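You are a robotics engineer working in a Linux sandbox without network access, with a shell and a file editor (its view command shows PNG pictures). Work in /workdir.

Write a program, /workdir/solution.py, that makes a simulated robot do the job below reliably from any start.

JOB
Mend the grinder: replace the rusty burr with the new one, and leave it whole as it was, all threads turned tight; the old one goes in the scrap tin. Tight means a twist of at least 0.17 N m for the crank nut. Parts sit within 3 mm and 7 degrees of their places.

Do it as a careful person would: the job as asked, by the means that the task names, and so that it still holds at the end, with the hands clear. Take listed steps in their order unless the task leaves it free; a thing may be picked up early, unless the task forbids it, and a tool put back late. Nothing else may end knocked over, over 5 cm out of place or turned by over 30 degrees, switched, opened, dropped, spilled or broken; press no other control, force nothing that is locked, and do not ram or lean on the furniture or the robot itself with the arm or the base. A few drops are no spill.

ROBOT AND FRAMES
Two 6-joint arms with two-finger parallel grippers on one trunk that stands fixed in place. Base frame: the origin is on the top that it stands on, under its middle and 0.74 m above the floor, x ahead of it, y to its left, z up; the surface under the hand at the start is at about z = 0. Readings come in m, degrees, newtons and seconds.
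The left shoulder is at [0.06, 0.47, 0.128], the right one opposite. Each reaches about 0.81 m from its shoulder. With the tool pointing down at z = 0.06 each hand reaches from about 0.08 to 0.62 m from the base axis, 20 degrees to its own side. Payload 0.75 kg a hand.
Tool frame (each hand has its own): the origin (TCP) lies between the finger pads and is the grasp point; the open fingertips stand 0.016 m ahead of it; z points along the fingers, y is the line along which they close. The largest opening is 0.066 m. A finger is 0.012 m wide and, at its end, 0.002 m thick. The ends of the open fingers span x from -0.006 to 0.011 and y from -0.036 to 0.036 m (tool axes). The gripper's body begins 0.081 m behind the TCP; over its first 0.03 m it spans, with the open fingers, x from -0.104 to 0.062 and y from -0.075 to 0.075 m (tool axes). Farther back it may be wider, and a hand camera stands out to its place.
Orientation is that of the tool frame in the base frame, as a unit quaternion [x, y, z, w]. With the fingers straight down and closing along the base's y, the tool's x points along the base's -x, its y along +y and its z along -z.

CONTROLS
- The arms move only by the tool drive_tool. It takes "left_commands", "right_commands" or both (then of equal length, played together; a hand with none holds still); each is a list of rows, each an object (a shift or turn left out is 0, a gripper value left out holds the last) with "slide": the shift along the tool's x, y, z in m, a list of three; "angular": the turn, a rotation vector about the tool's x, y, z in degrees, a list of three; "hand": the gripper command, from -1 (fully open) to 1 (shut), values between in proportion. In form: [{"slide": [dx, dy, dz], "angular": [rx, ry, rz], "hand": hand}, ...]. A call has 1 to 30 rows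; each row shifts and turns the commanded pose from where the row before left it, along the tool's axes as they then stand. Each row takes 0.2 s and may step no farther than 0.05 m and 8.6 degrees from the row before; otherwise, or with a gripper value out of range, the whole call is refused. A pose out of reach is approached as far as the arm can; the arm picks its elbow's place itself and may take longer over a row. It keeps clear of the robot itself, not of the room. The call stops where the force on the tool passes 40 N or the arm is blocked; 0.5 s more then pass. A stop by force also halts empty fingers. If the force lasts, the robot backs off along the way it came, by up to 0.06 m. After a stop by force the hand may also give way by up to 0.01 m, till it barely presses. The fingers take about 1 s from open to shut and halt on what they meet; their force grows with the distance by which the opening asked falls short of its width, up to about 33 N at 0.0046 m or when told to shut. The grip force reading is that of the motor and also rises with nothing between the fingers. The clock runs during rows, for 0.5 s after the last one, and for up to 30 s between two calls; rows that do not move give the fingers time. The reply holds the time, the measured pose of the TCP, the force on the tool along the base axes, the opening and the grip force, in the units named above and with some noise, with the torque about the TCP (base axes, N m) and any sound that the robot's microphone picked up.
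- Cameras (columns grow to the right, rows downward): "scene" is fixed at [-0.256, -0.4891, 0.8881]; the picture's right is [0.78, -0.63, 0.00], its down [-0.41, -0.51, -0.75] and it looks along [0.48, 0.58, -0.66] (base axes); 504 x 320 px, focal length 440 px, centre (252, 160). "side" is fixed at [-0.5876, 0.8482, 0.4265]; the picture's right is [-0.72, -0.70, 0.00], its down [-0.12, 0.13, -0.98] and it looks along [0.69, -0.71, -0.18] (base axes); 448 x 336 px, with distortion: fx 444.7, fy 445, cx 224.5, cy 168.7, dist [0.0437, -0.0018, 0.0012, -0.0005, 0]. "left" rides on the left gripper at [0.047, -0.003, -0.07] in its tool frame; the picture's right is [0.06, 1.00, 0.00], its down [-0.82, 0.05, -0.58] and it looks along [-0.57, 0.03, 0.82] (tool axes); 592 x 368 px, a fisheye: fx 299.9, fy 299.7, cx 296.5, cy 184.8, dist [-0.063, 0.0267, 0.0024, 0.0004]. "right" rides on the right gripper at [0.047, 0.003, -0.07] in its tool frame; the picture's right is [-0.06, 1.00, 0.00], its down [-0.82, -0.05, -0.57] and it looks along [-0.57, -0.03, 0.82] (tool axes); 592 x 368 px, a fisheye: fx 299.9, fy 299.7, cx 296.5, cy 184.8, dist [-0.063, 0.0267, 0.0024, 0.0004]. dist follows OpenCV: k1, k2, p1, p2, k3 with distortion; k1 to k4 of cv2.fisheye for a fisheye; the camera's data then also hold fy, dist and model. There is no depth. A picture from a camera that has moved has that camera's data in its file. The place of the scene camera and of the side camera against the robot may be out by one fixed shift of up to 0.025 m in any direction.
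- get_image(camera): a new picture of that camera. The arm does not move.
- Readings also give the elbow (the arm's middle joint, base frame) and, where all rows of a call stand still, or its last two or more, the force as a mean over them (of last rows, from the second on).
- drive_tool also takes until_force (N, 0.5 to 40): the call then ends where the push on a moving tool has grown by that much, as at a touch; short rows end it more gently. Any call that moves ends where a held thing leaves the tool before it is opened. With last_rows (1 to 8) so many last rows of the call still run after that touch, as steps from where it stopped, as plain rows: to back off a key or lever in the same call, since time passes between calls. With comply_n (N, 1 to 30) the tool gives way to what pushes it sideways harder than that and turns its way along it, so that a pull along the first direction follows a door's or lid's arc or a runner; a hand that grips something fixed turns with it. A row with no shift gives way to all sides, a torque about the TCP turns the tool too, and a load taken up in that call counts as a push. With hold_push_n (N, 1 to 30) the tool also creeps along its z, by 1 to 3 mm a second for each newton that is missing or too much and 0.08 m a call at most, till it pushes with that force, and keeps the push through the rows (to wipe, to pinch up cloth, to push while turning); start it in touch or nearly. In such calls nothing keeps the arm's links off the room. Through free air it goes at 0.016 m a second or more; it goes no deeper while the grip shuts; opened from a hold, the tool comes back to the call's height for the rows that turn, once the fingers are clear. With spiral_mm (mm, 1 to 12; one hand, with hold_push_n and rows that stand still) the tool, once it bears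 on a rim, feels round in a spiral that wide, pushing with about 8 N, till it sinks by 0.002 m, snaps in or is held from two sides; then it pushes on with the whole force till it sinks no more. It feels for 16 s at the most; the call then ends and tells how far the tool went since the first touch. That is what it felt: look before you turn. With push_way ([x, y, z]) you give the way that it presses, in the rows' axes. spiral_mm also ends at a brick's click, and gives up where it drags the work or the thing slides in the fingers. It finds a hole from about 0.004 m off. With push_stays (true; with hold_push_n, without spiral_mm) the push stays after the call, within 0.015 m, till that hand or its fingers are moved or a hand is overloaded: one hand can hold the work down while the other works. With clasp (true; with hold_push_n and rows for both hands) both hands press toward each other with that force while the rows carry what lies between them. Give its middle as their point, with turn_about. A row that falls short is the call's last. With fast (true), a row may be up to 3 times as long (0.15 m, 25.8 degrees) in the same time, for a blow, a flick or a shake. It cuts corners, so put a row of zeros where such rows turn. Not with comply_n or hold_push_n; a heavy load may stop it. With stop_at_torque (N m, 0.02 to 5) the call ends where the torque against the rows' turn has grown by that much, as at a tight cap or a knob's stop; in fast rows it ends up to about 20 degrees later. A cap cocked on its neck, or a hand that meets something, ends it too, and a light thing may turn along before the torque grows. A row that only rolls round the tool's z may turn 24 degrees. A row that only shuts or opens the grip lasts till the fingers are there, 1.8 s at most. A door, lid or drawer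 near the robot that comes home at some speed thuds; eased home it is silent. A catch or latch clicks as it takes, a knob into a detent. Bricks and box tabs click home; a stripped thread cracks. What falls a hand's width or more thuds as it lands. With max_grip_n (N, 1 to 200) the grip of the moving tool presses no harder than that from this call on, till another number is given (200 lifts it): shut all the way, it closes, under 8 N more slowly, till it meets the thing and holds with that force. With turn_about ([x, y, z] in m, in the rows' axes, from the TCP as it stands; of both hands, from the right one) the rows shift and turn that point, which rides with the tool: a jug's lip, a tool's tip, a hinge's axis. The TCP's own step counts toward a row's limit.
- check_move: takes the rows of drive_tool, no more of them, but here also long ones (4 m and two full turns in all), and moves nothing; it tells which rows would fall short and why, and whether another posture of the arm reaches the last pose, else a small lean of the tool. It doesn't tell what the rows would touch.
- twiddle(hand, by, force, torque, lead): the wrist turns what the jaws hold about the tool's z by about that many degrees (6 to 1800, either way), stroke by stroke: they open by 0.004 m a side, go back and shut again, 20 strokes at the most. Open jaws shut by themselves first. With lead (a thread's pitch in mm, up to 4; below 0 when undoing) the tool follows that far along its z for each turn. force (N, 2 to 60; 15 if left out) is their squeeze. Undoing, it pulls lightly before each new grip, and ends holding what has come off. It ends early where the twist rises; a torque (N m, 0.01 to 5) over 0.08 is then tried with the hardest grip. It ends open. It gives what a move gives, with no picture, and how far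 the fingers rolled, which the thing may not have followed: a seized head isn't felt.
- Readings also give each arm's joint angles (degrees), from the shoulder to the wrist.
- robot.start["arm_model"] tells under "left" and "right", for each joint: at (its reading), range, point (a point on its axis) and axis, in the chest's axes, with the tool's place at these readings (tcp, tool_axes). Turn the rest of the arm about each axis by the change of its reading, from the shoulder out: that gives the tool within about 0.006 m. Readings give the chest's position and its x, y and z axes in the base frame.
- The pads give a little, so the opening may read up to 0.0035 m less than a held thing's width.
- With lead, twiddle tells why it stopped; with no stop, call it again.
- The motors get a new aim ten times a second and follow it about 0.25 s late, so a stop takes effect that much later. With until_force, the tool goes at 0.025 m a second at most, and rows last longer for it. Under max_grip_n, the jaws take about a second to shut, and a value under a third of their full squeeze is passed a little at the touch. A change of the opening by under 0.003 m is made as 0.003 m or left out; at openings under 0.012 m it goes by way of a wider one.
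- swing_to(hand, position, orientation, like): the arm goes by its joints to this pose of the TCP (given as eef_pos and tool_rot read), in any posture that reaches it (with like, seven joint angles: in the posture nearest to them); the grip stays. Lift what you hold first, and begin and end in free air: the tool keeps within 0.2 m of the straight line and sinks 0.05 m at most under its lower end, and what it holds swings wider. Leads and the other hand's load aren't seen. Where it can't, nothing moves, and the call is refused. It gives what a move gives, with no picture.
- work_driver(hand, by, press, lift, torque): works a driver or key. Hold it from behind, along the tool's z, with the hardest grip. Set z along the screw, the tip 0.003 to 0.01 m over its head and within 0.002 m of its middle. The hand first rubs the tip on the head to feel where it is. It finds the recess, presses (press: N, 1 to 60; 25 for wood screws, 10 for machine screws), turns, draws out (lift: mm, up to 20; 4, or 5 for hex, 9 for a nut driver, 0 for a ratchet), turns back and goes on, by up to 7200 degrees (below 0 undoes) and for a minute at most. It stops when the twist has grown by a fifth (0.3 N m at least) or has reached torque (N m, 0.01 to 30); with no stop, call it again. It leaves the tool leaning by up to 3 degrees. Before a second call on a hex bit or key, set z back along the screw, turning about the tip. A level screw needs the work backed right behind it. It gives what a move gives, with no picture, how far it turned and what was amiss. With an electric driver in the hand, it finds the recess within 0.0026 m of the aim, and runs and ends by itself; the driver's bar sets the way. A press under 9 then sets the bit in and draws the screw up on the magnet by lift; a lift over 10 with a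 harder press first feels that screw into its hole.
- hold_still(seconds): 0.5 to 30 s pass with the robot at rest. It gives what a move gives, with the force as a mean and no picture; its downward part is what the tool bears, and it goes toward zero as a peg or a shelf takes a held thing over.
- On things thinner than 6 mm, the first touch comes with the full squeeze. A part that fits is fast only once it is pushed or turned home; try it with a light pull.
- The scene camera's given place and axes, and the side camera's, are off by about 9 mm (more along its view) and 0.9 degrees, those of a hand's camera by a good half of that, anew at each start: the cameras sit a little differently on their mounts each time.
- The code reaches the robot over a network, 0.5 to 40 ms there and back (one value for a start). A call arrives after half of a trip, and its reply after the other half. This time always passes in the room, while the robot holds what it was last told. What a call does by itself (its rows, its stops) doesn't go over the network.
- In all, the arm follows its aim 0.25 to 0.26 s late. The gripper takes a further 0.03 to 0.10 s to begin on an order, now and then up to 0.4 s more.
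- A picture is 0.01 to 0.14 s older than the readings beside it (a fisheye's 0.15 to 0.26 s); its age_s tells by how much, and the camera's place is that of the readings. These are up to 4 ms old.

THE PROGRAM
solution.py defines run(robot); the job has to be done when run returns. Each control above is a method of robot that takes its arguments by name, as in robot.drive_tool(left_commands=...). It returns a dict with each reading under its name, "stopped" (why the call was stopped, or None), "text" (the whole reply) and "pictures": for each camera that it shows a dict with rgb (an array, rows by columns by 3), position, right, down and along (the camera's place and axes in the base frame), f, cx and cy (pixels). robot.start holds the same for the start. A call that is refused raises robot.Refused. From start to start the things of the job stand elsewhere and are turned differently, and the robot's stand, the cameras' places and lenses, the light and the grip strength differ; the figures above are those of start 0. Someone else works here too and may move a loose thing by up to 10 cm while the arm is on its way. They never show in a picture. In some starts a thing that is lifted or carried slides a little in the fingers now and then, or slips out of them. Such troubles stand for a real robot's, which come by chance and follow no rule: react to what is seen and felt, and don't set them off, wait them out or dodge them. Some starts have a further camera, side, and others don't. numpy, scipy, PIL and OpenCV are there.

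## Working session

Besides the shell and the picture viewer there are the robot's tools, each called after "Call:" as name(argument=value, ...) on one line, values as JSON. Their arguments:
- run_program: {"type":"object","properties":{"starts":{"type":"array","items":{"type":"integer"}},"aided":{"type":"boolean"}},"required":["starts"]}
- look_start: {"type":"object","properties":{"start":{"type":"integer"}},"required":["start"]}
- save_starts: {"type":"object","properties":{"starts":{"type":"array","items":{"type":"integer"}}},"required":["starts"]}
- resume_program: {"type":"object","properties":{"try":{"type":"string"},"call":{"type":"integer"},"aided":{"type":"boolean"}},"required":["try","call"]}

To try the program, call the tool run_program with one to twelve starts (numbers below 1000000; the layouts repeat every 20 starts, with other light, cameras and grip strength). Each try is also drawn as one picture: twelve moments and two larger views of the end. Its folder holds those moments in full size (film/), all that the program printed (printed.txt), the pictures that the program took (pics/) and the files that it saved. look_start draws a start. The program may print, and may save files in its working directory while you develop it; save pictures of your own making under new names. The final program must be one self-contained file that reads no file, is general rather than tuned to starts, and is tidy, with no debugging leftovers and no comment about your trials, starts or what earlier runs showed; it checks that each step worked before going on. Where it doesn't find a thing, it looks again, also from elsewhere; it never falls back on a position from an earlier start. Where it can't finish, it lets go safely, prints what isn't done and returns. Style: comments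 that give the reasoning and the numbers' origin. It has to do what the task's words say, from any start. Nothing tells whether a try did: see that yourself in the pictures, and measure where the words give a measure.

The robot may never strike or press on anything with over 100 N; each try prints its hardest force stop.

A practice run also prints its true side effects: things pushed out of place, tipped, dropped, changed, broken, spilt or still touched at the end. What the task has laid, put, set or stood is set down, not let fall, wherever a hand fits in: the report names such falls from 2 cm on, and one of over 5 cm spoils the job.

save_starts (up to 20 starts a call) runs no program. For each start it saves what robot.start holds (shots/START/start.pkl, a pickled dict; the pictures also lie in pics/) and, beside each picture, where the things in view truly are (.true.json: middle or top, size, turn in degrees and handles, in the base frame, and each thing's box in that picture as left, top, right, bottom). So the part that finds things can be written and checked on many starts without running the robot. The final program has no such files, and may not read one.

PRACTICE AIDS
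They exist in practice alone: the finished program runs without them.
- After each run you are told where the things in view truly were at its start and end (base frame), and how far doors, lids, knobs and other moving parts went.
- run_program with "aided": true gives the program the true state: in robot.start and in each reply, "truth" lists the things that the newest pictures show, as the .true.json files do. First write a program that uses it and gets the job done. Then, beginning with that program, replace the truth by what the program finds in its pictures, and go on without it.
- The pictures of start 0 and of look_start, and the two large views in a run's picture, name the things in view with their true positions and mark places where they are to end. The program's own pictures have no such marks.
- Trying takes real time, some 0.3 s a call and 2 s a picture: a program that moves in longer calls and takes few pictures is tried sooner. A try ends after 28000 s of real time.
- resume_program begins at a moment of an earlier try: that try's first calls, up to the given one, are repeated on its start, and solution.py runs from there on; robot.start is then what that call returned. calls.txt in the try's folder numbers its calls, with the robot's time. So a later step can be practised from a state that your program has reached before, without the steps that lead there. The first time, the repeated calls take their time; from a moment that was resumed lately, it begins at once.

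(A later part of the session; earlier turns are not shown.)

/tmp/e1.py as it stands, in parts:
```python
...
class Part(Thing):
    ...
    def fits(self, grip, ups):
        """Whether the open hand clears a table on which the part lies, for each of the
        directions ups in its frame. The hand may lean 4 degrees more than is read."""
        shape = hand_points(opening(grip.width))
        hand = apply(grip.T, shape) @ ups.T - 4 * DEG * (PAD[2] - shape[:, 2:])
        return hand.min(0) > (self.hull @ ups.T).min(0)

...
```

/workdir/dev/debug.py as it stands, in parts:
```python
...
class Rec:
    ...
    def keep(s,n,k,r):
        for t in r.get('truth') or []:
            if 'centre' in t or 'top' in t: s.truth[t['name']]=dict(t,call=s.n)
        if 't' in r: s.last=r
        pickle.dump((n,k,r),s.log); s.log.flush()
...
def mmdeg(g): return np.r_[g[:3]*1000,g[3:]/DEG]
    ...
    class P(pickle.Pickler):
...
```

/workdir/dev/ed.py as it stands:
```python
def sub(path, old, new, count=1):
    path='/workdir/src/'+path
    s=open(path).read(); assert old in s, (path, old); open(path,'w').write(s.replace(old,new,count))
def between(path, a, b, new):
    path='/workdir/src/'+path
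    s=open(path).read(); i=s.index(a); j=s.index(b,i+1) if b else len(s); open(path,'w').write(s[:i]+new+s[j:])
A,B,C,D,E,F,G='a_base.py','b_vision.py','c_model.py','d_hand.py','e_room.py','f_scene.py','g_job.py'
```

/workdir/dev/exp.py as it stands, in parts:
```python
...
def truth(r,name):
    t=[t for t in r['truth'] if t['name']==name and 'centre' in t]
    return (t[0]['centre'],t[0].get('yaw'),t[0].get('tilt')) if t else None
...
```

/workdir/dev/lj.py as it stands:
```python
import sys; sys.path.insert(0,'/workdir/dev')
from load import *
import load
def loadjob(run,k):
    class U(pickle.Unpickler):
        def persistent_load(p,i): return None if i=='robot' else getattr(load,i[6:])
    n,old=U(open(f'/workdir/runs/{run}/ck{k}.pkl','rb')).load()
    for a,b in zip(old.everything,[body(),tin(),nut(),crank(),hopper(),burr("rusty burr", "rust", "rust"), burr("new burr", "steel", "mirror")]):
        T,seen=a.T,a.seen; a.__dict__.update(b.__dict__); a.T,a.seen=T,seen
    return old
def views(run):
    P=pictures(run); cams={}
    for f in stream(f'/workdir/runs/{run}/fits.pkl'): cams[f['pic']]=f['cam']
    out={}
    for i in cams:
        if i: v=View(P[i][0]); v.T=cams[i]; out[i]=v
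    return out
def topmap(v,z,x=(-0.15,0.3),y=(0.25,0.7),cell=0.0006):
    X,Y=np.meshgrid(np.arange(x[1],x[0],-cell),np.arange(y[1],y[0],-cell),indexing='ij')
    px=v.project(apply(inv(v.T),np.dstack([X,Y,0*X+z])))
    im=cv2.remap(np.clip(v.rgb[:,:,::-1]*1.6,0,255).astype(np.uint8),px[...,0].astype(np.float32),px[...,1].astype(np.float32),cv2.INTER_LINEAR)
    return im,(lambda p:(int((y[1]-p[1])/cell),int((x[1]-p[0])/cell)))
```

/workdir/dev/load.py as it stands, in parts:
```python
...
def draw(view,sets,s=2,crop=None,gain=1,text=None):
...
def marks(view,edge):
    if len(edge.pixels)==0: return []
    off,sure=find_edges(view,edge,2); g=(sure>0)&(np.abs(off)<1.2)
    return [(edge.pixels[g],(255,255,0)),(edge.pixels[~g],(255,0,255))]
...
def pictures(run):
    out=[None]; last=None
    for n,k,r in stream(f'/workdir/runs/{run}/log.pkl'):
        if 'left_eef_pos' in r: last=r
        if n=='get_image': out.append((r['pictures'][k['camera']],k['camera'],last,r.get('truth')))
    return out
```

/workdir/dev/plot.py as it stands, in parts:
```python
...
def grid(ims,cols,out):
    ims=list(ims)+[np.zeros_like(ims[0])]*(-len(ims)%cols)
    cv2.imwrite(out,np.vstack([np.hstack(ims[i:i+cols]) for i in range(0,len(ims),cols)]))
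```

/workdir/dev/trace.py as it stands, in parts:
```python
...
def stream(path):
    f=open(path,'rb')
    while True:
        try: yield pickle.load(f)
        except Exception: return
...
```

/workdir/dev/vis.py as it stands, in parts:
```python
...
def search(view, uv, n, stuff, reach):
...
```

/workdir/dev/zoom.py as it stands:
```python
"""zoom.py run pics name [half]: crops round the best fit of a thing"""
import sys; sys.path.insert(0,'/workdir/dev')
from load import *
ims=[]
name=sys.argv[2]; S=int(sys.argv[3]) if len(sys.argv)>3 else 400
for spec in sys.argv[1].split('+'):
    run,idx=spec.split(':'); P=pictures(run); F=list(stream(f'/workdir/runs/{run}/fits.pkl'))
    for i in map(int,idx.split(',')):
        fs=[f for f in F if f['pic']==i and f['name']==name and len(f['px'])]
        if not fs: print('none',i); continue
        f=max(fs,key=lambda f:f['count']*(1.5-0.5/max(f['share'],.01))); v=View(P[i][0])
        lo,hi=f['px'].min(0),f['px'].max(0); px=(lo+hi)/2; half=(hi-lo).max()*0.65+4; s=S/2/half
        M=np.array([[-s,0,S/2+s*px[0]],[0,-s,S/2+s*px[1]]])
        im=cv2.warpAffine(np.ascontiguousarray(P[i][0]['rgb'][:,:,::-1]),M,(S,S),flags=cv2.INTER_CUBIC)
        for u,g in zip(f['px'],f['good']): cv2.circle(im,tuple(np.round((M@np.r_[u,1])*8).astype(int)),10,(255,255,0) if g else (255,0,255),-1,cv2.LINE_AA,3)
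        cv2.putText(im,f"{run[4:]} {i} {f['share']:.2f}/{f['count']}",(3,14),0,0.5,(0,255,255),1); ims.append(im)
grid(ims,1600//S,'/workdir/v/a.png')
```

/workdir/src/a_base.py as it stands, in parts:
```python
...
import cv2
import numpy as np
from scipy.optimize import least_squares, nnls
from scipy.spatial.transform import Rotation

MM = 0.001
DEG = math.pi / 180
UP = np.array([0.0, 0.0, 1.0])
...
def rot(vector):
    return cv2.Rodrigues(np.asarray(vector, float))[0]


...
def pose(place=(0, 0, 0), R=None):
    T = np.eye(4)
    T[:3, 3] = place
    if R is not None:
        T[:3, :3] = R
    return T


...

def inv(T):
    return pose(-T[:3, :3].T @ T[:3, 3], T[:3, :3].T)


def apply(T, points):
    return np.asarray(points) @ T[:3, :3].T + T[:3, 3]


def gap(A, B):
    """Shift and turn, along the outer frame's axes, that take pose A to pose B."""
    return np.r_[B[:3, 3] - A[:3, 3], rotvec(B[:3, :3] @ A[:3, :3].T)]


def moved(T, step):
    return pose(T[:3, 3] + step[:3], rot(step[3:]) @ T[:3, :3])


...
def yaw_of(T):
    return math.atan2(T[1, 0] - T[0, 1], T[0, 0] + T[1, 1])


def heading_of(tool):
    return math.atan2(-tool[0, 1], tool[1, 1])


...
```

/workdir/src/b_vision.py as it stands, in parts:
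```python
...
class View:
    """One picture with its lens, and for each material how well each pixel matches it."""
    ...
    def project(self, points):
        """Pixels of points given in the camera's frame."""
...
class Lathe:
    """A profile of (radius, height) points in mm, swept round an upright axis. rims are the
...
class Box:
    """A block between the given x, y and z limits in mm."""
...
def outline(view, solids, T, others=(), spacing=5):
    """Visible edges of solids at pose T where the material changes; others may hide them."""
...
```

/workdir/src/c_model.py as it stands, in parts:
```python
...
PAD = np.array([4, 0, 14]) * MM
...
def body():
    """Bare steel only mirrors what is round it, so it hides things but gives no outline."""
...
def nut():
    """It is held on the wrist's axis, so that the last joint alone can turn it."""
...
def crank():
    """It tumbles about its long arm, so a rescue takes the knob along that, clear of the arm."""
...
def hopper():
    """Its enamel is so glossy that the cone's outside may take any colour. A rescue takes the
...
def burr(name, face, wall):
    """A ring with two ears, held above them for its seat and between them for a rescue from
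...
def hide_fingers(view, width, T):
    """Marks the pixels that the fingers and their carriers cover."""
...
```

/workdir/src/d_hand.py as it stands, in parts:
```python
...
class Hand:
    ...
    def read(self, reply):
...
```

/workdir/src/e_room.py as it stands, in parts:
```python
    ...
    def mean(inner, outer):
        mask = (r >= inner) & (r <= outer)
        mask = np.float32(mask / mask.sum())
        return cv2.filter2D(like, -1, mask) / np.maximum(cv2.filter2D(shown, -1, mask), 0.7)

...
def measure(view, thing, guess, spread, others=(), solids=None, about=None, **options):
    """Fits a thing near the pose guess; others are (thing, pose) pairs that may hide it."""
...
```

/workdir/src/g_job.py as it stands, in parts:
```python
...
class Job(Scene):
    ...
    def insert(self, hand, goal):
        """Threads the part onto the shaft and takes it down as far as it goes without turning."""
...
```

View /workdir/v/a.png

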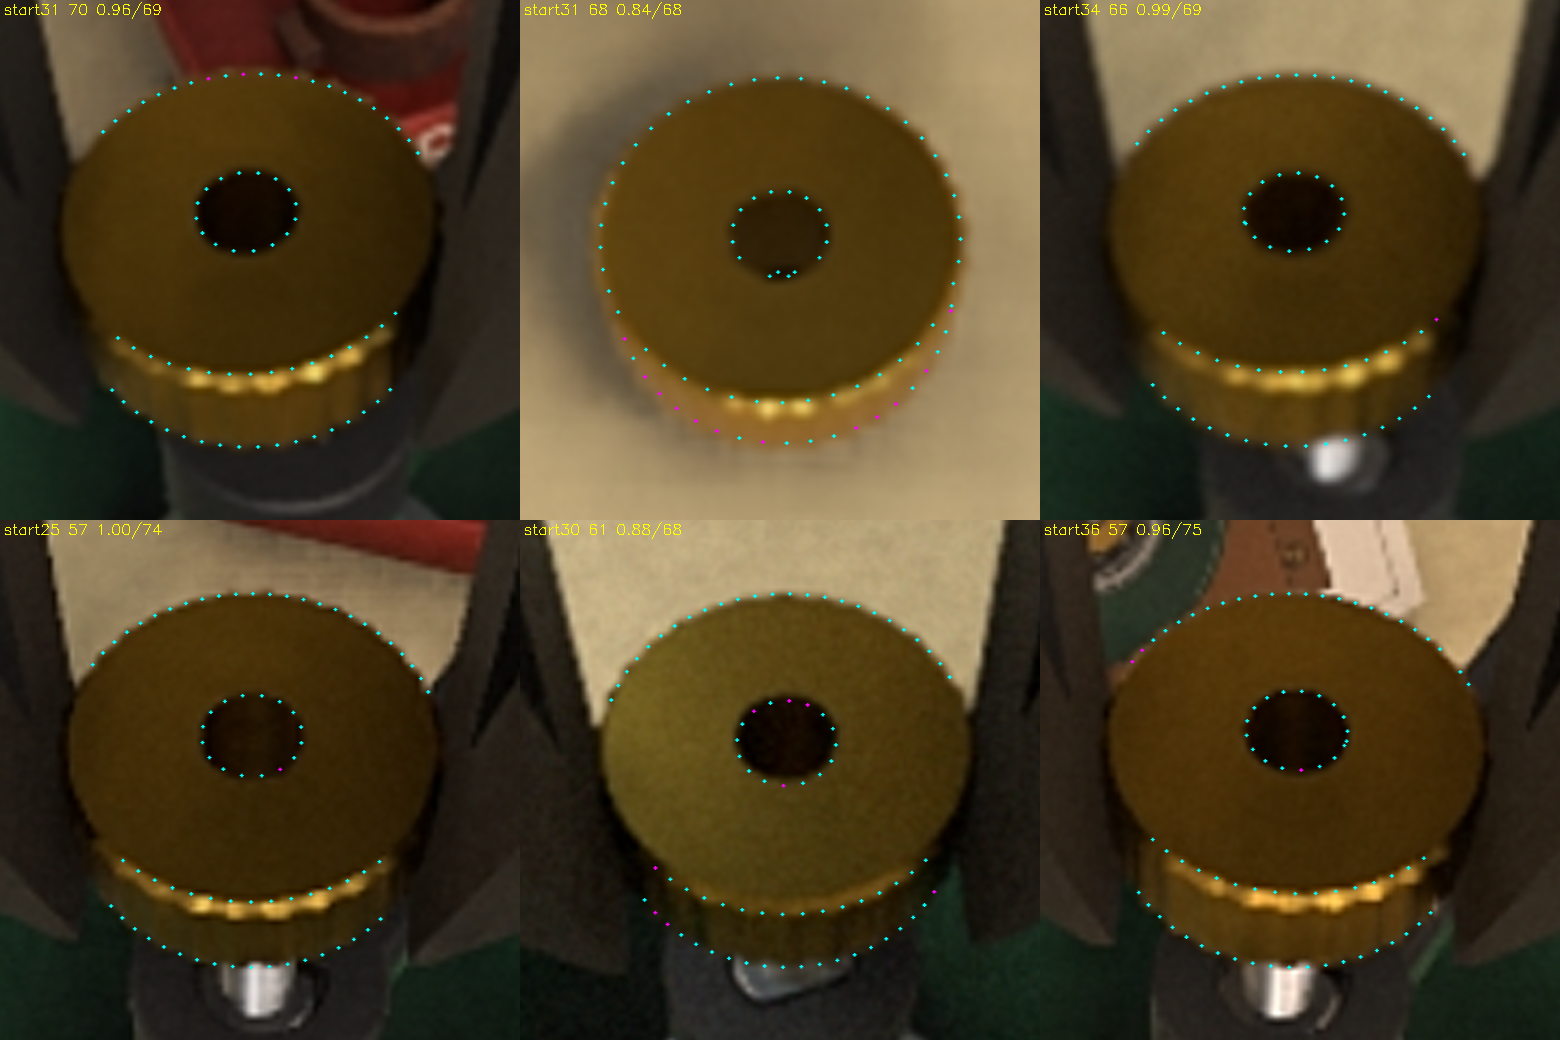

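```bash
cd /workdir && cat > dev/gateset.py <<'EOF'
"""in-hand pictures at the gate, with the true place of the part's middle in the camera's frame"""
import sys,re; sys.path.insert(0,'/workdir/dev')
from lj import *
S=[]
for pat in sys.argv[1].split(','):
  for d in sorted(glob.glob('/workdir/runs/'+pat)):
    run=d.split('/')[-1]; txt=open(d+'/out.txt').read().split('\n')
    try: job=loadjob(run,1)
    except Exception: continue
    B=job.body.T; L=list(stream(d+'/log.pkl')); P=pictures(run); F=list(stream(d+'/fits.pkl'))
    tb=[np.array(t['centre'])*1000 for t in L[0][2]['truth'] if t['name']=='rusty burr' or t['name']=='grinder hopper'][0]
    for j,l in enumerate(txt):
        m=re.search(r'weigh (.*?) \[',l)
        if m: name=m.group(1)
        m=re.search(r'^\[(\d+) p(\d+).*over gate .* at \[(.*?)\] yaw (\S+) tilt (\S+) \| truth@\d+ \[(.*?)\] yaw (\S+) tilt (\S+)',l)
        if m:
            p=int(m.group(2)); est=np.array(m.group(3).split(),float); tr=np.array(m.group(6).split(),float)
            e=(rot(yaw_of(B)*UP)@(tr-tb*(1,1,0))-(est-B[:3,3]*1000))*MM
            fs=[f for f in F if f['pic']==p and f['name']==name]
            f=max(fs,key=lambda f:f['share']*(f['count']>=16))
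            side=P[p][1]; hand=job.hands[side=='right']
            S.append(dict(run=run,pic=p,name=name,picture=P[p][0],side=side,width=P[p][2][side+'_gripper_width'],eye=hand.eye,cam=f['cam'],T=f['T'],guess=fs[0]['guess'],e=e,tilt=float(m.group(8)),count=f['count'],share=f['share']))
pickle.dump(S,open('/workdir/dev/gateset.pkl','wb')); print(len(S))
for s in S:
    if s['name']=='crank': print(s['run'],s['pic'],s['side'],s['count'],round(s['share'],2),rot(-heading_of(s['cam']@inv(s['eye']))*UP)@s['e']*1000,s['tilt'])
EOF
python3 dev/gateset.py '024_*,025_*,026_*'
```

```text
105
024_start16 53 left 265 0.96 [-0.68  0.18 -0.1 ] 0.0
024_start19 63 left 238 0.96 [-1.36  0.96 -0.1 ] 1.0
024_start8 74 left 247 0.98 [-0.73 -0.35  0.3 ] 0.0
025_start10 68 right 49 0.65 [ 1.28  0.52 -1.2 ] 0.0
025_start18 59 left 147 0.96 [-0.73  1.35  0.5 ] 0.0
025_start20 52 left 146 0.94 [-0.18  0.31  1.3 ] 1.0
025_start21 66 left 145 0.98 [-0.52  0.62  0.4 ] 1.0
025_start22 60 right 63 0.83 [ 1.19 -0.79 -0.5 ] 1.0
025_start23 52 left 169 0.95 [0.48 0.02 0.2 ] 0.0
025_start24 65 right 56 0.69 [ 0.13 -0.85 -2.3 ] 2.0
026_start25 51 left 160 0.97 [-0.59  0.53 -0.3 ] 1.0
026_start27 51 right 53 0.7 [ 2.89 -0.16  0.6 ] 3.0
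026_start27 53 right 60 0.77 [ 2.3  -1.26 -0.1 ] 2.0
026_start27 73 right 63 0.81 [1.92 0.39 0.6 ] 3.0
026_start28 58 left 153 0.99 [-0.84 -0.17  0.8 ] 0.0
026_start29 51 left 150 0.98 [-0.49  0.55  0.1 ] 0.0
026_start30 55 right 61 0.76 [ 0.41  0.72 -2.1 ] 1.0
026_start31 64 left 148 0.92 [-0.8   0.96  0.7 ] 1.0
026_start31 96 left 160 0.96 [-0.98 -0.    0.9 ] 1.0
026_start31 128 left 27 0.84 [1.82 0.27 0.  ] 0.0
026_start32 62 right 53 0.67 [ 2.66 -0.23  2.  ] 3.0
026_start32 94 right 53 0.65 [1.76 0.07 0.1 ] 1.0
026_start33 51 right 72 0.78 [ 1.01 -1.08 -1.2 ] 1.0
026_start34 51 left 144 0.93 [-0.38  1.07  1.1 ] 1.0
026_start35 55 left 146 1.0 [-0.32 -0.36  1.2 ] 0.0
026_start36 51 left 161 0.99 [ 0.05  0.67 -1.  ] 0.0
```

```bash
cd /workdir && python3 dev/zoom.py 026_start27:51+026_start32:62+026_start33:51+025_start24:65+026_start31:128+026_start35:55 "crank" 520
```

```text
(no output)
```

View /workdir/v/a.png

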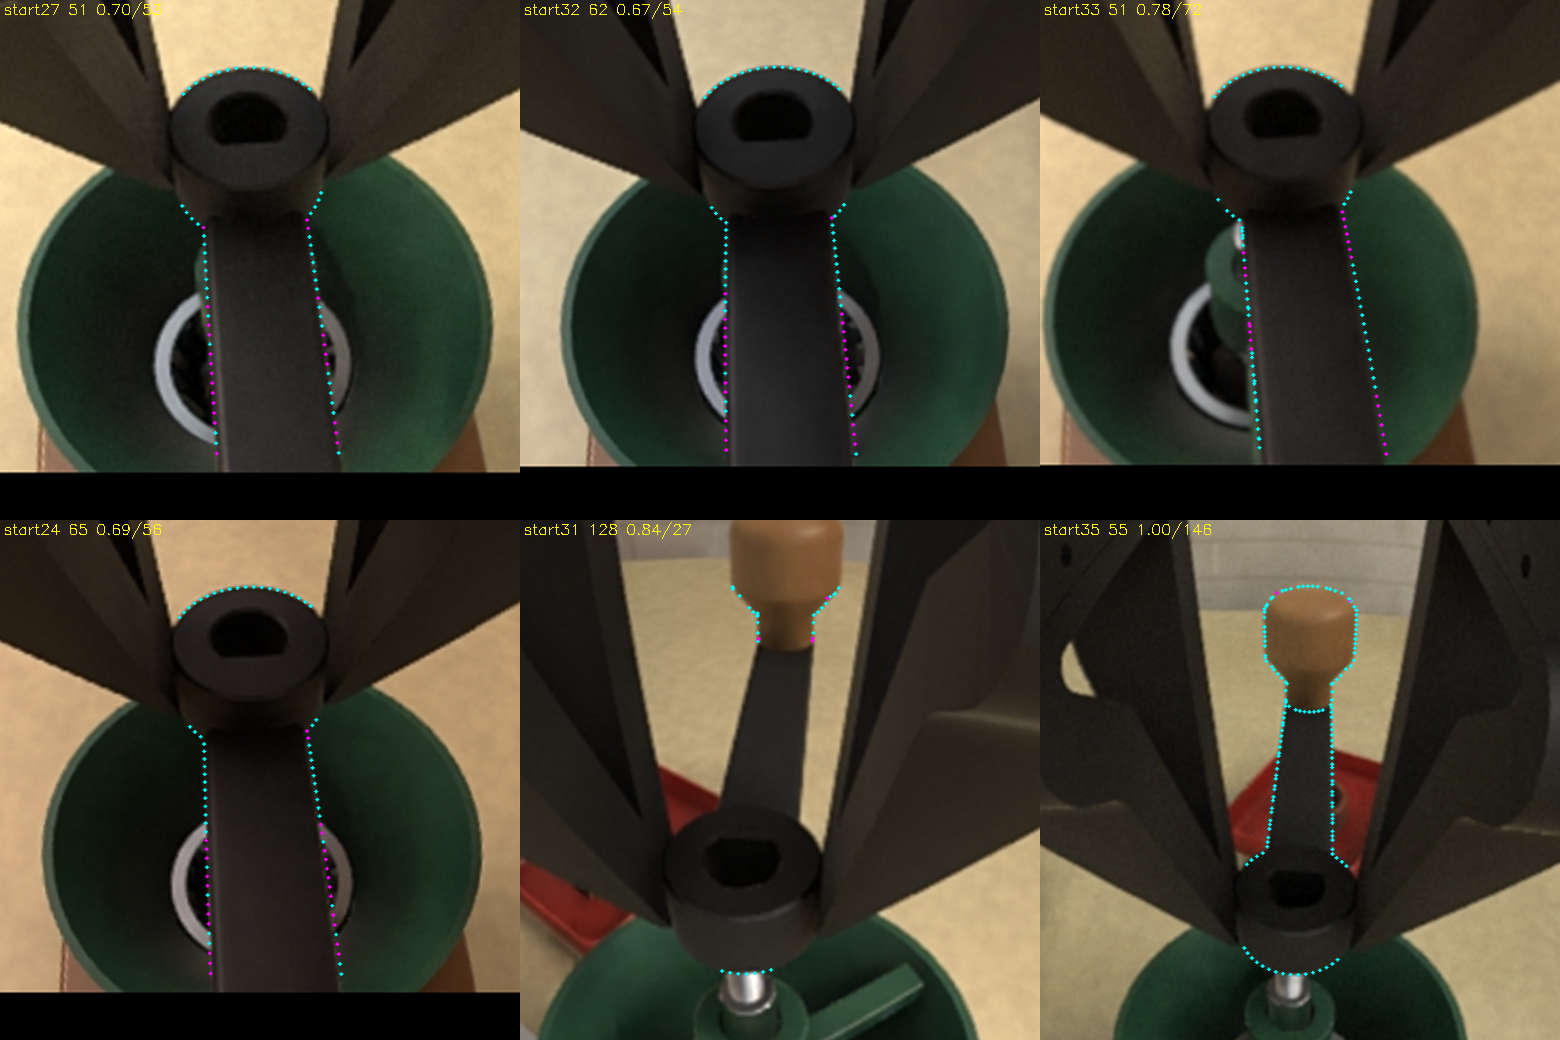

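```bash
cd /workdir && python3 - <<'EOF'
import sys,re; sys.path.insert(0,'/workdir/dev')
from lj import *
F=list(stream('runs/026_start31/fits.pkl'))
for f in F:
    if f['pic'] in (127,128): print(f['pic'],f['name'],f['count'],round(f['share'],2),len(f['px']),mmdeg(gap(f['guess'],f['T'])))
P=pictures('026_start31'); f=[f for f in F if f['pic']==128 and f['name']=='crank'][-1]
v=View(P[128][0]); job=loadjob('026_start31',9); h=job.hands[0]; hide_fingers(v,P[128][2]['left_gripper_width'],inv(h.eye)); print(P[128][2]['left_gripper_width'])
e=outline(v,job.crank.solids,f['T'],(),4); print(len(e.pixels))
cv2.imwrite('v/a.png',draw(v,marks(v,e)+[(f['px'],(0,255,0))],2))
EOF
sed -n '/^\[1108 /,/^\[1119 /p' runs/026_start31/out.txt | cut -c1-200
```

```text
127 crank 160 0.99 156 [-1.31  1.74  1.91 -0.76 -0.41 -0.15]
128 grinder 134 0.76 177 [ 0.58  1.38  2.31 -0.64  0.45 -0.12]
128 crank 27 0.84 32 [ 0.66  0.49  0.72 -0.3   0.19  0.13]
0.021
32
[1108 p127 1744s]   weigh crank [-0.27 -0.12  0.09  0.38 -0.78  0.12] 0.99 160
[1113 p128 1755s]   calibrate left [ 0.29 -1.56 -0.63 -0.63 -0.27  0.41] 0.76 134
[1113 p128 1755s]   weigh crank [ 0.11 -0.06  0.13 -0.24 -0.29 -0.  ] 0.84 27
[1119 p128 1760s]   over gate [ 0.8   0.25 28.9  -0.22 -0.03  0.05] at [292.6   9.7 218. ] yaw -0.0 tilt 0.4 | truth@1119 [296.   7. 218.] yaw 0.0 tilt 0
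```

```bash
cd /workdir && python3 - <<'EOF'
import sys,re; sys.path.insert(0,'/workdir/dev')
from lj import *
F=list(stream('runs/026_start31/fits.pkl'))
P=pictures('026_start31'); job=loadjob('026_start31',9); h=job.hands[0]
for p in (127,128):
    f=[f for f in F if f['pic']==p and f['name']=='crank'][-1]
    v=View(P[p][0]); hide_fingers(v,P[p][2]['left_gripper_width'],inv(h.eye))
    T=f['T']; eye=inv(T)[:3,3]; print(p,eye*1000,v.hidden.mean(),np.linalg.det(T[:3,:3]),T[:3,:3]@T[:3,:3].T-np.eye(3))
    for s in job.crank.solids:
        e=outline(v,[s],T,(),4); print('   ',len(e.pixels),end='')
    print(); print(np.abs(T[:3,:3]@T[:3,:3].T-np.eye(3)).max())
EOF
```

```text
127 [-10.4   59.78 243.75] 0.4725047737955347 0.9806368940292288 [[-0.03 -0.   -0.  ]
 [-0.   -0.01 -0.01]
 [-0.   -0.01 -0.01]]
    38    105    56
0.026900058256916548
128 [ -9.85  58.76 244.25] 0.4725047737955347 0.9430282118993374 [[-0.08 -0.   -0.  ]
 [-0.   -0.02 -0.02]
 [-0.   -0.02 -0.02]]
    7    10    19
0.07854208071141255
```

```bash
cd /workdir && python3 - <<'EOF'
import sys,re; sys.path.insert(0,'/workdir/dev')
from lj import *
for d in sorted(glob.glob('runs/02[56]_*')):
    W={}
    for f in stream(d+'/fits.pkl'):
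        R=f['T'][:3,:3]; e=np.abs(R@R.T-np.eye(3)).max(); W[f['name']]=max(W.get(f['name'],0),e)
    print(d[5:],{k:float('%.0e'%v) for k,v in W.items() if v>1e-4})
from ed import *
sub(A,'''def inv(T):
    return pose(-T[:3, :3].T @ T[:3, 3], T[:3, :3].T)


''','')
sub(A,'import numpy as np\n','import numpy as np\nfrom numpy.linalg import inv\n')
EOF
grep -n "np.linalg.inv\|least_squares" src/*.py
```

```text
025_start10 {}
025_start18 {}
025_start20 {}
025_start21 {}
025_start22 {}
025_start23 {}
025_start24 {}
025_start6 {}
026_start25 {}
026_start26 {'new burr': 0.0002}
026_start27 {}
026_start28 {}
026_start29 {}
026_start30 {}
026_start31 {'grinder': 0.006, 'crank': 0.08, 'hopper': 0.0002}
026_start32 {'crank nut': 0.09}
026_start33 {}
026_start34 {}
026_start35 {}
026_start36 {}
src/a_base.py:10:from scipy.optimize import least_squares, nnls
src/f_scene.py:135:        noise = (np.linalg.inv(found.info + np.eye(6))
src/f_scene.py:142:            gain = P @ J.T @ np.linalg.inv(J @ P @ J.T + noise)
```

```bash
cd /workdir && sed -i 's/import least_squares, nnls/import nnls/' src/a_base.py && sed -i 's/np.linalg.inv(/inv(/' src/f_scene.py && cat > dev/gatefit.py <<'EOF'
import sys; sys.path.insert(0,'/workdir/dev')
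from lj import *
S=[s for s in pickle.load(open('/workdir/dev/gateset.pkl','rb')) if abs(np.linalg.det(s['T'])-1)<1e-3]
OLD={'crank nut':np.array([0,0,.188]),'crank':crank().middle[:3,3],'hopper':hopper().middle[:3,3],'new burr':burr('','steel','mirror').middle[:3,3]}
for s in S:
    v=View(s['picture']); v.T=s['cam']; hide_fingers(v,s['width'],inv(s['eye'])); s['view']=v; s['hand']=s['cam']@inv(s['eye'])
    s['true']=apply(s['cam']@s['T'],OLD[s['name']])+s['e']
def test(part,spread=(3,1,3,1,4,3),keep=lambda s:True,verbose=False,tag=''):
    E=[]
    for s in S:
        if s['name']!=part.name or not keep(s): continue
        T=s['cam']@s['guess']
        for _ in range(2):
            f=measure(s['view'],part,T,spread,(),about=inv(inv(s['hand'])@T)@pose(PAD)); T=f.T
        R=rot(-heading_of(s['hand'])*UP)
        e=R@(s['true']-apply(T,OLD[part.name]))*1000
        sw=(R@gap(s['cam']@s['T'],T)[3:])[1]/DEG
        E.append(np.r_[e,sw,f.share,f.count]); s['new']=T
        if verbose: print(s['run'],s['pic'],E[-1],s['tilt'])
    E=np.array(E); print(tag,len(E),'mean',E.mean(0),'std',E.std(0)[:4],'max',np.abs(E[:,:3]).max(0)); return E
EOF
python3 - <<'EOF'
import sys; sys.path.insert(0,'/workdir/dev')
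from gatefit import *
p=nut(); test(p,tag='old')
for R,c,hole in [(12.1,0.6,3.2),(12.3,0.6,3.2),(12.5,0.6,3.2),(12.5,1,3.2),(12.3,0.6,3.3),(12.0,0.6,3.2)]:
    p.solids=[Lathe("brass",[(3.2,181),(7,181),(7,186),(R-c,186),(R,186+c),(R,195-c),(R-c,195),(hole,195)],rims=range(1,7)),
              Lathe("brass",[(hole,195),(hole,181)],rims=[0,1],sharp=True)]
    test(p,tag=str((R,c,hole)))
EOF
```

```text
old 31 mean [ 1.27  0.4  -0.78 -0.11  0.97 70.58] std [0.49 0.62 0.41 0.25] max [2.36 1.43 1.74]
(12.1, 0.6, 3.2) 31 mean [ 2.12  0.46 -2.26 -1.71  0.98 64.55] std [0.52 0.66 0.4  1.79] max [3.23 1.5  3.18]
(12.3, 0.6, 3.2) 31 mean [ 1.5   0.44 -1.33 -1.55  0.98 64.87] std [0.51 0.63 0.36 1.8 ] max [2.53 1.41 2.13]
(12.5, 0.6, 3.2) 31 mean [ 0.85  0.4  -0.36 -1.48  0.97 65.06] std [0.54 0.6  0.34 1.81] max [1.94 1.46 1.11]
(12.5, 1, 3.2) 31 mean [ 1.26  0.42 -1.13 -2.39  0.98 61.42] std [0.51 0.62 0.32 1.81] max [2.29 1.43 1.89]
(12.3, 0.6, 3.3) 31 mean [ 1.49  0.43 -1.3  -1.32  0.97 64.94] std [0.52 0.62 0.37 1.8 ] max [2.63 1.4  2.1 ]
(12.0, 0.6, 3.2) 31 mean [ 2.45  0.47 -2.74 -1.74  0.98 64.81] std [0.52 0.67 0.43 1.8 ] max [3.57 1.53 3.88]
```

```bash
cd /workdir && python3 - <<'EOF'
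import sys; sys.path.insert(0,'/workdir/dev')
from gatefit import *
p=nut()
print(np.bincount([int(s['tilt']) for s in S if s['name']=='crank nut']))
def check(tag):
    E=test(p,tag=tag); t=np.array([s['tilt'] for s in S if s['name']=='crank nut']); print('      |swing|-truth tilt',(np.abs(E[:,3])-t).mean().round(2),(np.abs(E[:,3])-t).std().round(2),'left hand y',np.mean([e[1] for e,s in zip(E,[s for s in S if s['name']=='crank nut']) if s['side']=='left']).round(2))
for R,c,hole in [(12.5,0.4,3.2),(12.6,0.5,3.2),(12.7,0.6,3.2)]:
    p.solids=[Lathe("brass",[(3.2,181),(7,181),(7,186),(R-c,186),(R,186+c),(R,195-c),(R-c,195),(hole,195)],rims=range(1,7)),
              Lathe("brass",[(hole,195),(hole,181)],rims=[0,1],sharp=True)]
    check('sil'+str((R,c,hole)))
for R,c,hole in [(12.5,0.5,3.2),(12.5,0.8,3.2),(12.7,0.8,3.2),(12.7,0.5,3.2)]:
    p.solids=[Lathe("brass",[(3.2,181),(7,181),(7,186),(R-c,186),(R,186+c),(R,195-c),(R-c,195)],rims=range(1,6)),
              Lathe("brass",[(R-c,195),(hole,195),(hole,181)],rims=[0,1,2],sharp=True)]
    check('top'+str((R,c,hole)))
EOF
```

```text
[ 1  5 20  5]
sil(12.5, 0.4, 3.2) 31 mean [ 0.91  0.39 -0.27 -0.68  0.97 71.06] std [0.52 0.61 0.35 1.84] max [2.04 1.48 1.05]
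      |swing|-truth tilt -0.11 1.09 left hand y 0.43
sil(12.6, 0.5, 3.2) 31 mean [ 0.6   0.38  0.12 -1.08  0.97 68.23] std [0.55 0.59 0.37 1.86] max [1.72 1.48 0.81]
      |swing|-truth tilt 0.16 0.8 left hand y 0.41
sil(12.7, 0.6, 3.2) 31 mean [ 0.19  0.37  0.62 -1.48  0.98 65.03] std [0.54 0.59 0.32 1.88] max [1.31 1.51 1.22]
      |swing|-truth tilt 0.42 0.59 left hand y 0.37
top(12.5, 0.5, 3.2) 31 mean [ 1.07  0.43 -0.66 -1.1   0.96 74.06] std [0.5  0.61 0.51 1.04] max [2.27 1.41 1.58]
      |swing|-truth tilt -0.61 1.09 left hand y 0.5
top(12.5, 0.8, 3.2) 31 mean [ 1.1   0.42 -0.97 -3.13  0.95 72.87] std [0.48 0.62 0.45 0.89] max [2.21 1.43 2.03]
      |swing|-truth tilt 1.26 0.79 left hand y 0.49
top(12.7, 0.8, 3.2) 31 mean [ 0.46  0.39 -0.01 -2.79  0.95 72.03] std [0.47 0.6  0.45 0.94] max [1.56 1.46 0.95]
      |swing|-truth tilt 0.95 0.85 left hand y 0.41
top(12.7, 0.5, 3.2) 31 mean [ 0.45  0.4   0.27 -0.89  0.96 73.81] std [0.55 0.6  0.51 0.68] max [1.64 1.47 1.41]
      |swing|-truth tilt -1.05 1.06 left hand y 0.43
```

```bash
cd /workdir && python3 - <<'EOF'
import sys; sys.path.insert(0,'/workdir/dev')
from gatefit import *
ims=[]
for s in [s for s in S if s['name']=='crank' and s['side']=='right'][:8:2]+[s for s in S if s['name']=='crank' and s['side']=='left'][3:7]:
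    v=s['view']; T=s['T']
    g=np.arange(-14,14,0.07)*MM; X,Y=np.meshgrid(g,g[::-1])
    px=v.project(apply(T,np.dstack([X,Y,0*X+0.181])))
    im=cv2.remap(np.clip((v.rgb[:,:,::-1]-5)*4,0,255).astype(np.uint8),px[...,0].astype(np.float32),px[...,1].astype(np.float32),cv2.INTER_CUBIC)
    for r in (5.5,10.9): 
        for a in np.arange(0,6.28,0.3): cv2.circle(im,(int(200+r/0.07*math.cos(a)),int(200+r/0.07*math.sin(a))),1,(0,255,255),-1)
    ims.append(im)
grid(ims,4,'v/a.png')
EOF
```

```text
(no output)
```

View /workdir/v/a.png

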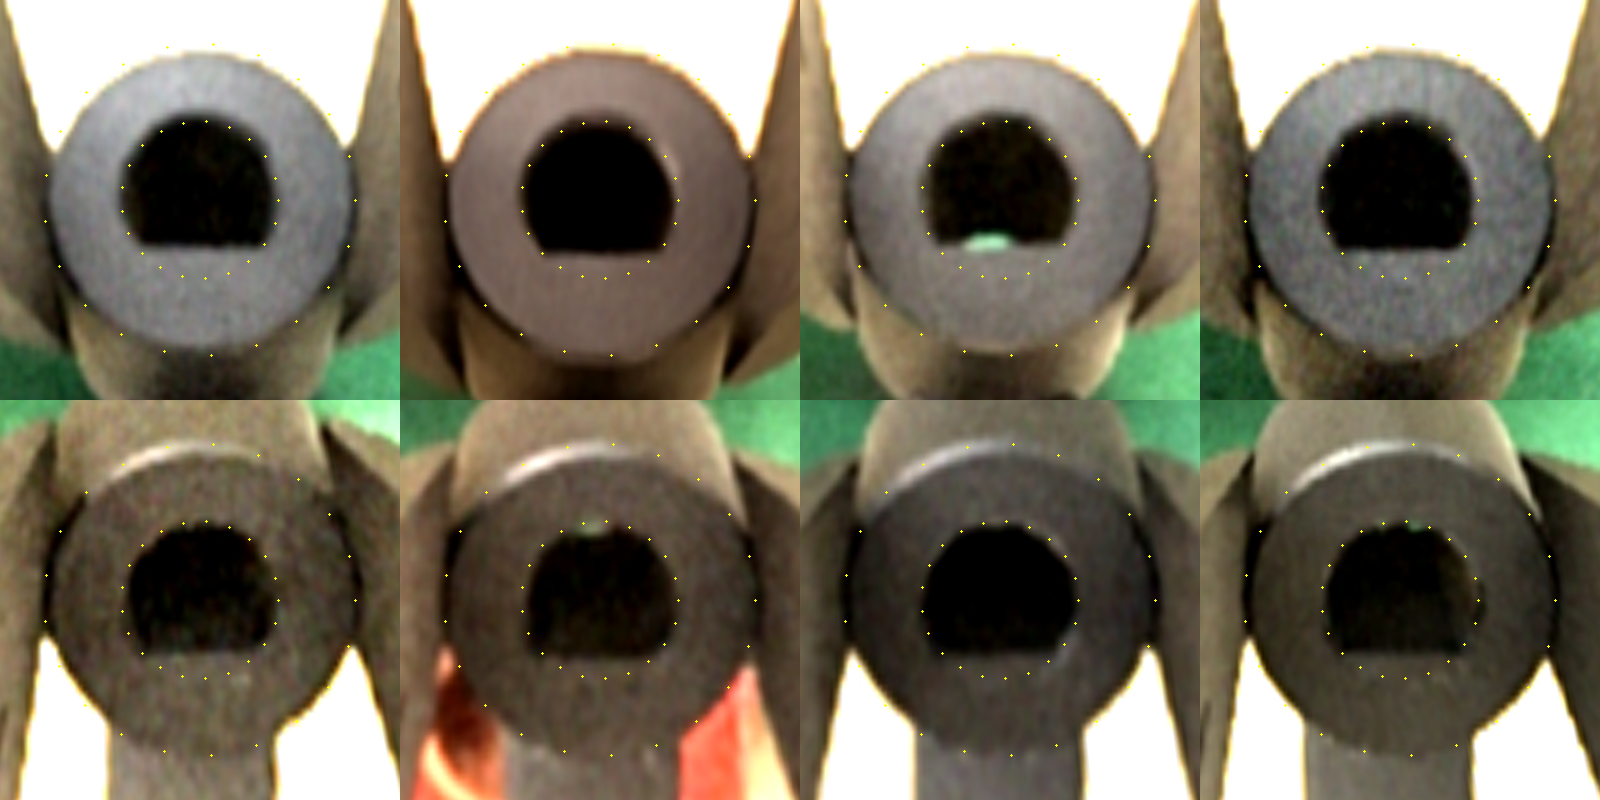

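```bash
cd /workdir && python3 - <<'EOF'
import sys; sys.path.insert(0,'/workdir/dev')
from gatefit import *
p=crank(); base=p.solids
R=lambda s:s['side']=='right'; L=lambda s:s['side']=='left'
print([s['tilt'] for s in S if s['name']=='crank' and R(s)])
def both(tag):
    E=test(p,keep=R,tag=tag+' R'); print('      sw',E[:,3]); test(p,keep=L,tag=tag+' L')
both('old')
flat=Box("black",(-3.8,3.8),(-5.4,-3.7),(169,181),sharp=True)
for name,sol in {
 'hole':[Lathe("black",[(5.3,169),(10.9,169),(10.9,181),(5.3,181)],rims=[1,2]),Lathe("black",[(5.3,181),(5.3,169)],rims=[0],sharp=True)],
 'hole+top':[Lathe("black",[(5.3,169),(10.9,169),(10.9,181),(5.3,181),(5.3,169)],rims=[1,2,3],sharp=True)],
 'hole+top+ch':[Lathe("black",[(5.3,169),(10.5,169),(11,169.5),(11,180.5),(10.5,181)],rims=[1,2,3]),Lathe("black",[(10.5,181),(5.3,181),(5.3,169)],rims=[0,1],sharp=True)],
 }.items():
    p.solids=sol+base[1:]; both(name)
    p.solids=sol+base[1:]+[flat]; both(name+'+flat')
EOF
```

```text
[0.0, 1.0, 2.0, 3.0, 2.0, 3.0, 1.0, 3.0, 1.0, 1.0]
old R 10 mean [ 1.8  -0.23 -0.95  0.12  0.7  56.2 ] std [1.77 0.66 1.37 3.21] max [6.85 1.26 2.98]
      sw [ 1.32  0.23 -0.84  4.95  0.04 -7.05  0.31  4.12  1.06 -2.92]
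old L 15 mean [ -0.48   0.43   0.35   0.07   0.96 151.47] std [0.39 0.51 0.65 0.16] max [1.09 1.36 1.34]
hole R 10 mean [ 0.32 -0.23 -2.72  3.28  0.7  74.8 ] std [0.82 0.73 1.77 2.3 ] max [1.48 1.28 5.69]
      sw [ 5.91  1.59 -0.56  5.65  4.06  0.44  4.17  5.46  5.1   0.94]
hole L 15 mean [ -0.48   0.41   0.33   0.11   0.95 172.93] std [0.35 0.5  0.58 0.16] max [1.07 1.31 1.21]
hole+flat R 10 mean [ 1.55 -0.29 -2.41  1.32  0.65 78.2 ] std [3.9  0.7  2.27 6.49] max [12.92  1.29  5.82]
      sw [  6.26   1.76  -0.49   5.32   5.27 -16.92   5.14   4.95   1.43   0.53]
hole+flat L 15 mean [ -0.4    0.41   0.24   0.22   0.92 186.2 ] std [0.36 0.49 0.56 0.21] max [1.04 1.29 1.17]
hole+top R 10 mean [ 1.53 -0.25 -1.75  1.02  0.69 83.8 ] std [2.39 0.68 1.48 4.03] max [8.48 1.3  3.7 ]
      sw [ 2.19  0.23  0.47  6.01  0.5  -9.47  1.06  5.74  2.54  0.91]
hole+top L 15 mean [ -0.6    0.42   0.36   0.06   0.91 189.07] std [0.53 0.49 0.75 0.28] max [2.04 1.32 2.09]
hole+top+flat R 10 mean [ 1.64 -0.29 -1.7   0.78  0.65 87.2 ] std [2.95 0.64 1.33 4.65] max [10.3   1.32  3.52]
      sw [  2.07   2.21   0.26   5.83   0.57 -12.05   0.81   5.28   2.17   0.65]
hole+top+flat L 15 mean [ -0.49   0.42   0.27   0.18   0.9  201.13] std [0.47 0.49 0.68 0.3 ] max [1.62 1.31 1.8 ]
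hole+top+ch R 10 mean [ 2.58 -0.24 -1.34 -0.81  0.7  86.3 ] std [2.4  0.71 1.5  4.21] max [9.5  1.33 3.56]
      sw [  0.28  -1.61  -1.25   4.48  -1.72 -11.88  -0.48   3.78   0.9   -0.62]
hole+top+ch L 15 mean [  0.48   0.46  -0.53   1.08   0.88 190.87] std [0.38 0.49 0.54 0.23] max [1.07 1.37 1.71]
hole+top+ch+flat R 10 mean [ 2.75 -0.24 -1.52 -0.99  0.69 93.7 ] std [3.24 0.7  1.39 5.37] max [12.25  1.35  3.48]
      sw [  0.38   0.75  -1.21   4.37  -1.56 -16.12  -0.51   3.69   0.89  -0.55]
hole+top+ch+flat L 15 mean [  0.49   0.46  -0.51   1.06   0.88 205.13] std [0.36 0.49 0.51 0.24] max [1.05 1.36 1.59]
```

```bash
cd /workdir && python3 - <<'EOF'
import sys; sys.path.insert(0,'/workdir/dev')
from gatefit import *
import gatefit
S2=[]
for s in S:
    if s['name']!='crank' or s['side']!='right': continue
    R=rot(-heading_of(s['hand'])*UP)
    F=list(stream(f"runs/{s['run']}/fits.pkl")); P=pictures(s['run'])
    p=s['pic']-1; fs=[f for f in F if f['pic']==p and f['name']=='crank']
    print(s['run'],s['pic'],'guess err',R@(s['true']-apply(s['cam']@s['guess'],OLD['crank']))*1000,'sw',round((R@gap(s['cam']@s['T'],s['cam']@s['guess'])[3:])[1]/DEG,1),'truth tilt',s['tilt'],'lift fit',[(f['count'],round(f['share'],2)) for f in fs][:1], 'pick err',R@(s['true']-apply(s['cam']@fs[0]['guess'],OLD['crank']))*1000)
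    v=View(P[p][0]); v.T=s['cam']; hide_fingers(v,s['width'],inv(s['eye']))
    S2.append(dict(s,view=v,guess=fs[0]['guess']))
gatefit.S[:]=S2
p=crank(); base=p.solids
def both(tag):
    E=test(p,tag=tag+' R'); print('      sw',E[:,3],'\n      fwd',E[:,0])
both('old')
flat=Box("black",(-3.8,3.8),(-5.4,-3.7),(169,181),sharp=True)
for name,sol in {
 'hole':[Lathe("black",[(5.3,169),(10.9,169),(10.9,181),(5.3,181)],rims=[1,2]),Lathe("black",[(5.3,181),(5.3,169)],rims=[0],sharp=True)],
 }.items():
    p.solids=sol+base[1:]; both(name)
    p.solids=sol+base[1:]+[flat]; both(name+'+flat')
EOF
```

```text
025_start10 68 guess err [1.02 0.52 0.85] sw -1.7 truth tilt 0.0 lift fit [(75, np.float64(1.0))] pick err [ 1.3   1.13 -0.36]
025_start22 60 guess err [ 0.86 -0.73  0.52] sw -0.7 truth tilt 1.0 lift fit [(78, np.float64(1.0))] pick err [ 0.97 -0.8  -0.36]
025_start24 65 guess err [ 0.39 -0.86  0.66] sw -3.1 truth tilt 2.0 lift fit [(82, np.float64(1.0))] pick err [ 0.75 -0.81 -0.04]
026_start27 51 guess err [ 1.36 -0.15 -0.47] sw 2.6 truth tilt 3.0 lift fit [(76, np.float64(1.0))] pick err [ 1.07 -0.7  -1.08]
026_start27 53 guess err [ 2.32 -1.2  -0.12] sw 0.0 truth tilt 2.0 lift fit [(56, np.float64(0.73))] pick err [ 2.24 -1.3  -1.06]
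026_start27 73 guess err [ 9.46  1.42 10.06] sw -17.1 truth tilt 3.0 lift fit [(48, np.float64(0.63))] pick err [1.2  3.69 2.41]
026_start30 55 guess err [0.46 0.67 0.3 ] sw -2.3 truth tilt 1.0 lift fit [(80, np.float64(1.0))] pick err [-0.15  0.93 -0.76]
026_start32 62 guess err [ 1.42 -0.21  1.46] sw 1.7 truth tilt 3.0 lift fit [(80, np.float64(1.0))] pick err [ 1.43  0.03 -0.42]
026_start32 94 guess err [1.57 0.14 1.53] sw -1.2 truth tilt 1.0 lift fit [(82, np.float64(1.0))] pick err [ 1.5   0.18 -0.37]
026_start33 51 guess err [ 0.95 -0.9   1.97] sw -3.0 truth tilt 1.0 lift fit [(84, np.float64(0.94))] pick err [ 0.95 -0.95 -0.6 ]
old R 10 mean [ 1.22 -0.19  0.73 -0.75  0.93 74.6 ] std [0.56 0.71 0.75 1.86] max [2.45 1.18 2.03]
      sw [-1.75 -0.77 -3.11  2.43 -0.36  1.26 -2.38  1.57 -1.28 -3.07] 
      fwd [1.05 0.91 0.39 1.44 2.45 1.39 0.52 1.46 1.61 1.  ]
hole R 10 mean [-0.32 -0.25 -0.19  1.5   0.83 88.  ] std [1.67 0.72 1.52 3.04] max [3.64 1.21 3.48]
      sw [ 3.51 -0.04 -2.88  3.84  3.07  7.8  -2.22  1.88 -0.51  0.59] 
      fwd [-3.64  0.37  0.24  0.31  1.33 -2.45  0.39  1.31  1.1  -2.15]
hole+flat R 10 mean [-0.55 -0.22 -0.3   1.83  0.8  94.  ] std [1.51 0.7  1.52 3.01] max [3.83 1.2  3.59]
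      sw [ 3.72  0.51 -2.25  3.77  3.18  8.32 -0.94  3.03  0.05 -1.08] 
      fwd [-3.83 -0.08 -0.25  0.39  1.28 -2.85 -0.54  0.36  0.6  -0.57]
```

```bash
cd /workdir && python3 - <<'EOF'
import sys; sys.path.insert(0,'/workdir/dev')
from gatefit import *
parts={'crank':crank(),'hopper':hopper(),'new burr':burr('new burr','steel','mirror'),'crank nut':nut()}
def m(s,p,T,spread,**k): return measure(s['view'],p,T,spread,(),about=inv(inv(s['hand'])@T)@pose(PAD),**k)
for name,side in (('crank','right'),('crank','left'),('hopper',None),('new burr',None),('crank nut',None)):
    p=parts[name]; D=[]
    for s in [s for s in S if s['name']==name and side in (None,s['side'])][:14]:
        T=s['cam']@s['guess']; free=m(s,p,T,(3,1,3,1,4,3)); row=[free.share]
        for d in ([0,0,0,0,0,0],[1.5,0,0,0,0,0],[0,0,1.5,0,0,0],[0,0,0,0,4,0],[-1.1,0,1.6,0,0,0]):
            Tp=s['hand']@pose(PAD)@moved(np.eye(4),np.array(d)*np.repeat([MM,DEG],3))@inv(pose(PAD))@inv(s['hand'])@T
            row.append(m(s,p,Tp,[0.02]*6,reaches=(2,)).share-free.share)
        D.append(row)
    D=np.array(D); print(name,side,'free',D[:,0].mean().round(2),'\n  same',D[:,1],'\n  x1.5',D[:,2],'\n  z1.5',D[:,3],'\n  sw4',D[:,4],'\n  depth2',D[:,5])
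EOF
```

```text
crank right free 0.69 
  same [-0.12 -0.04 -0.09  0.02 -0.02 -0.15 -0.07 -0.04 -0.02 -0.04] 
  x1.5 [-0.43 -0.35 -0.42 -0.25 -0.4  -0.38 -0.37 -0.35 -0.39 -0.18] 
  z1.5 [-0.33 -0.33 -0.28 -0.23 -0.32 -0.31 -0.34 -0.39 -0.41 -0.14] 
  sw4 [-0.04 -0.09  0.07  0.   -0.08 -0.21  0.07 -0.02  0.02  0.03] 
  depth2 [-0.25 -0.11 -0.04 -0.11 -0.12 -0.15 -0.24 -0.16 -0.21  0.03]
crank left free 0.96 
  same [-0.11 -0.11 -0.04 -0.04 -0.04 -0.07 -0.09 -0.1  -0.03 -0.05 -0.02 -0.02 -0.08 -0.09] 
  x1.5 [-0.29 -0.26 -0.25 -0.24 -0.22 -0.24 -0.25 -0.25 -0.21 -0.28 -0.17 -0.26 -0.2  -0.29] 
  z1.5 [-0.23 -0.25 -0.21 -0.25 -0.18 -0.24 -0.21 -0.18 -0.25 -0.32 -0.21 -0.24 -0.22 -0.28] 
  sw4 [-0.36 -0.4  -0.32 -0.31 -0.31 -0.31 -0.36 -0.31 -0.4  -0.39 -0.34 -0.38 -0.34 -0.35] 
  depth2 [-0.1  -0.07 -0.1  -0.09 -0.07 -0.12 -0.1  -0.09 -0.12 -0.15 -0.08 -0.12 -0.11 -0.1 ]
hopper None free 0.8 
  same [ 0.01 -0.01 -0.43 -0.02  0.   -0.02  0.02 -0.   -0.01 -0.03 -0.01 -0.02  0.01  0.  ] 
  x1.5 [-0.5  -0.53 -0.5  -0.47 -0.47 -0.41 -0.47 -0.46 -0.46 -0.49 -0.48 -0.45 -0.48 -0.54] 
  z1.5 [-0.55 -0.4  -0.28 -0.56 -0.34 -0.44 -0.39 -0.5  -0.57 -0.43 -0.51 -0.36 -0.26 -0.37] 
  sw4 [-0.42 -0.33 -0.39 -0.33 -0.26 -0.19 -0.25 -0.38 -0.46 -0.31 -0.29 -0.24 -0.35 -0.32] 
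  depth2 [-0.42 -0.44 -0.44 -0.41 -0.37 -0.34 -0.41 -0.3  -0.38 -0.32 -0.35 -0.32 -0.38 -0.46]
new burr None free 0.76 
  same [-0.04 -0.03 -0.03 -0.15  0.   -0.02  0.   -0.01  0.01 -0.49  0.03 -0.01 -0.01 -0.23] 
  x1.5 [-0.38 -0.34 -0.43 -0.38 -0.32 -0.35 -0.35 -0.34 -0.44 -0.24 -0.37 -0.37 -0.37 -0.35] 
  z1.5 [-0.26 -0.28 -0.2  -0.25 -0.25 -0.23 -0.22 -0.24 -0.31 -0.2  -0.23 -0.26 -0.23 -0.39] 
  sw4 [-0.32 -0.28 -0.28 -0.28 -0.25 -0.26 -0.23 -0.21 -0.35 -0.28 -0.24 -0.32 -0.26 -0.23] 
  depth2 [-0.29 -0.38 -0.31 -0.31 -0.3  -0.28 -0.25 -0.28 -0.36 -0.45 -0.18 -0.3  -0.36 -0.35]
crank nut None free 0.97 
  same [-0.51 -0.31 -0.26  0.01 -0.   -0.05  0.01  0.04 -0.01  0.05  0.    0.01  0.   -0.06] 
  x1.5 [-0.68 -0.62 -0.67 -0.74 -0.77 -0.79 -0.76 -0.84 -0.78 -0.84 -0.88 -0.82 -0.82 -0.86] 
  z1.5 [-0.41 -0.4  -0.37 -0.55 -0.6  -0.65 -0.66 -0.62 -0.58 -0.6  -0.6  -0.63 -0.73 -0.77] 
  sw4 [-0.65 -0.63 -0.7  -0.19 -0.25 -0.46 -0.39 -0.38 -0.27 -0.28 -0.36 -0.19 -0.33 -0.01] 
  depth2 [-0.68 -0.7  -0.59 -0.13 -0.17 -0.41 -0.15 -0.3  -0.42 -0.21 -0.24 -0.07 -0.24 -0.19]
```

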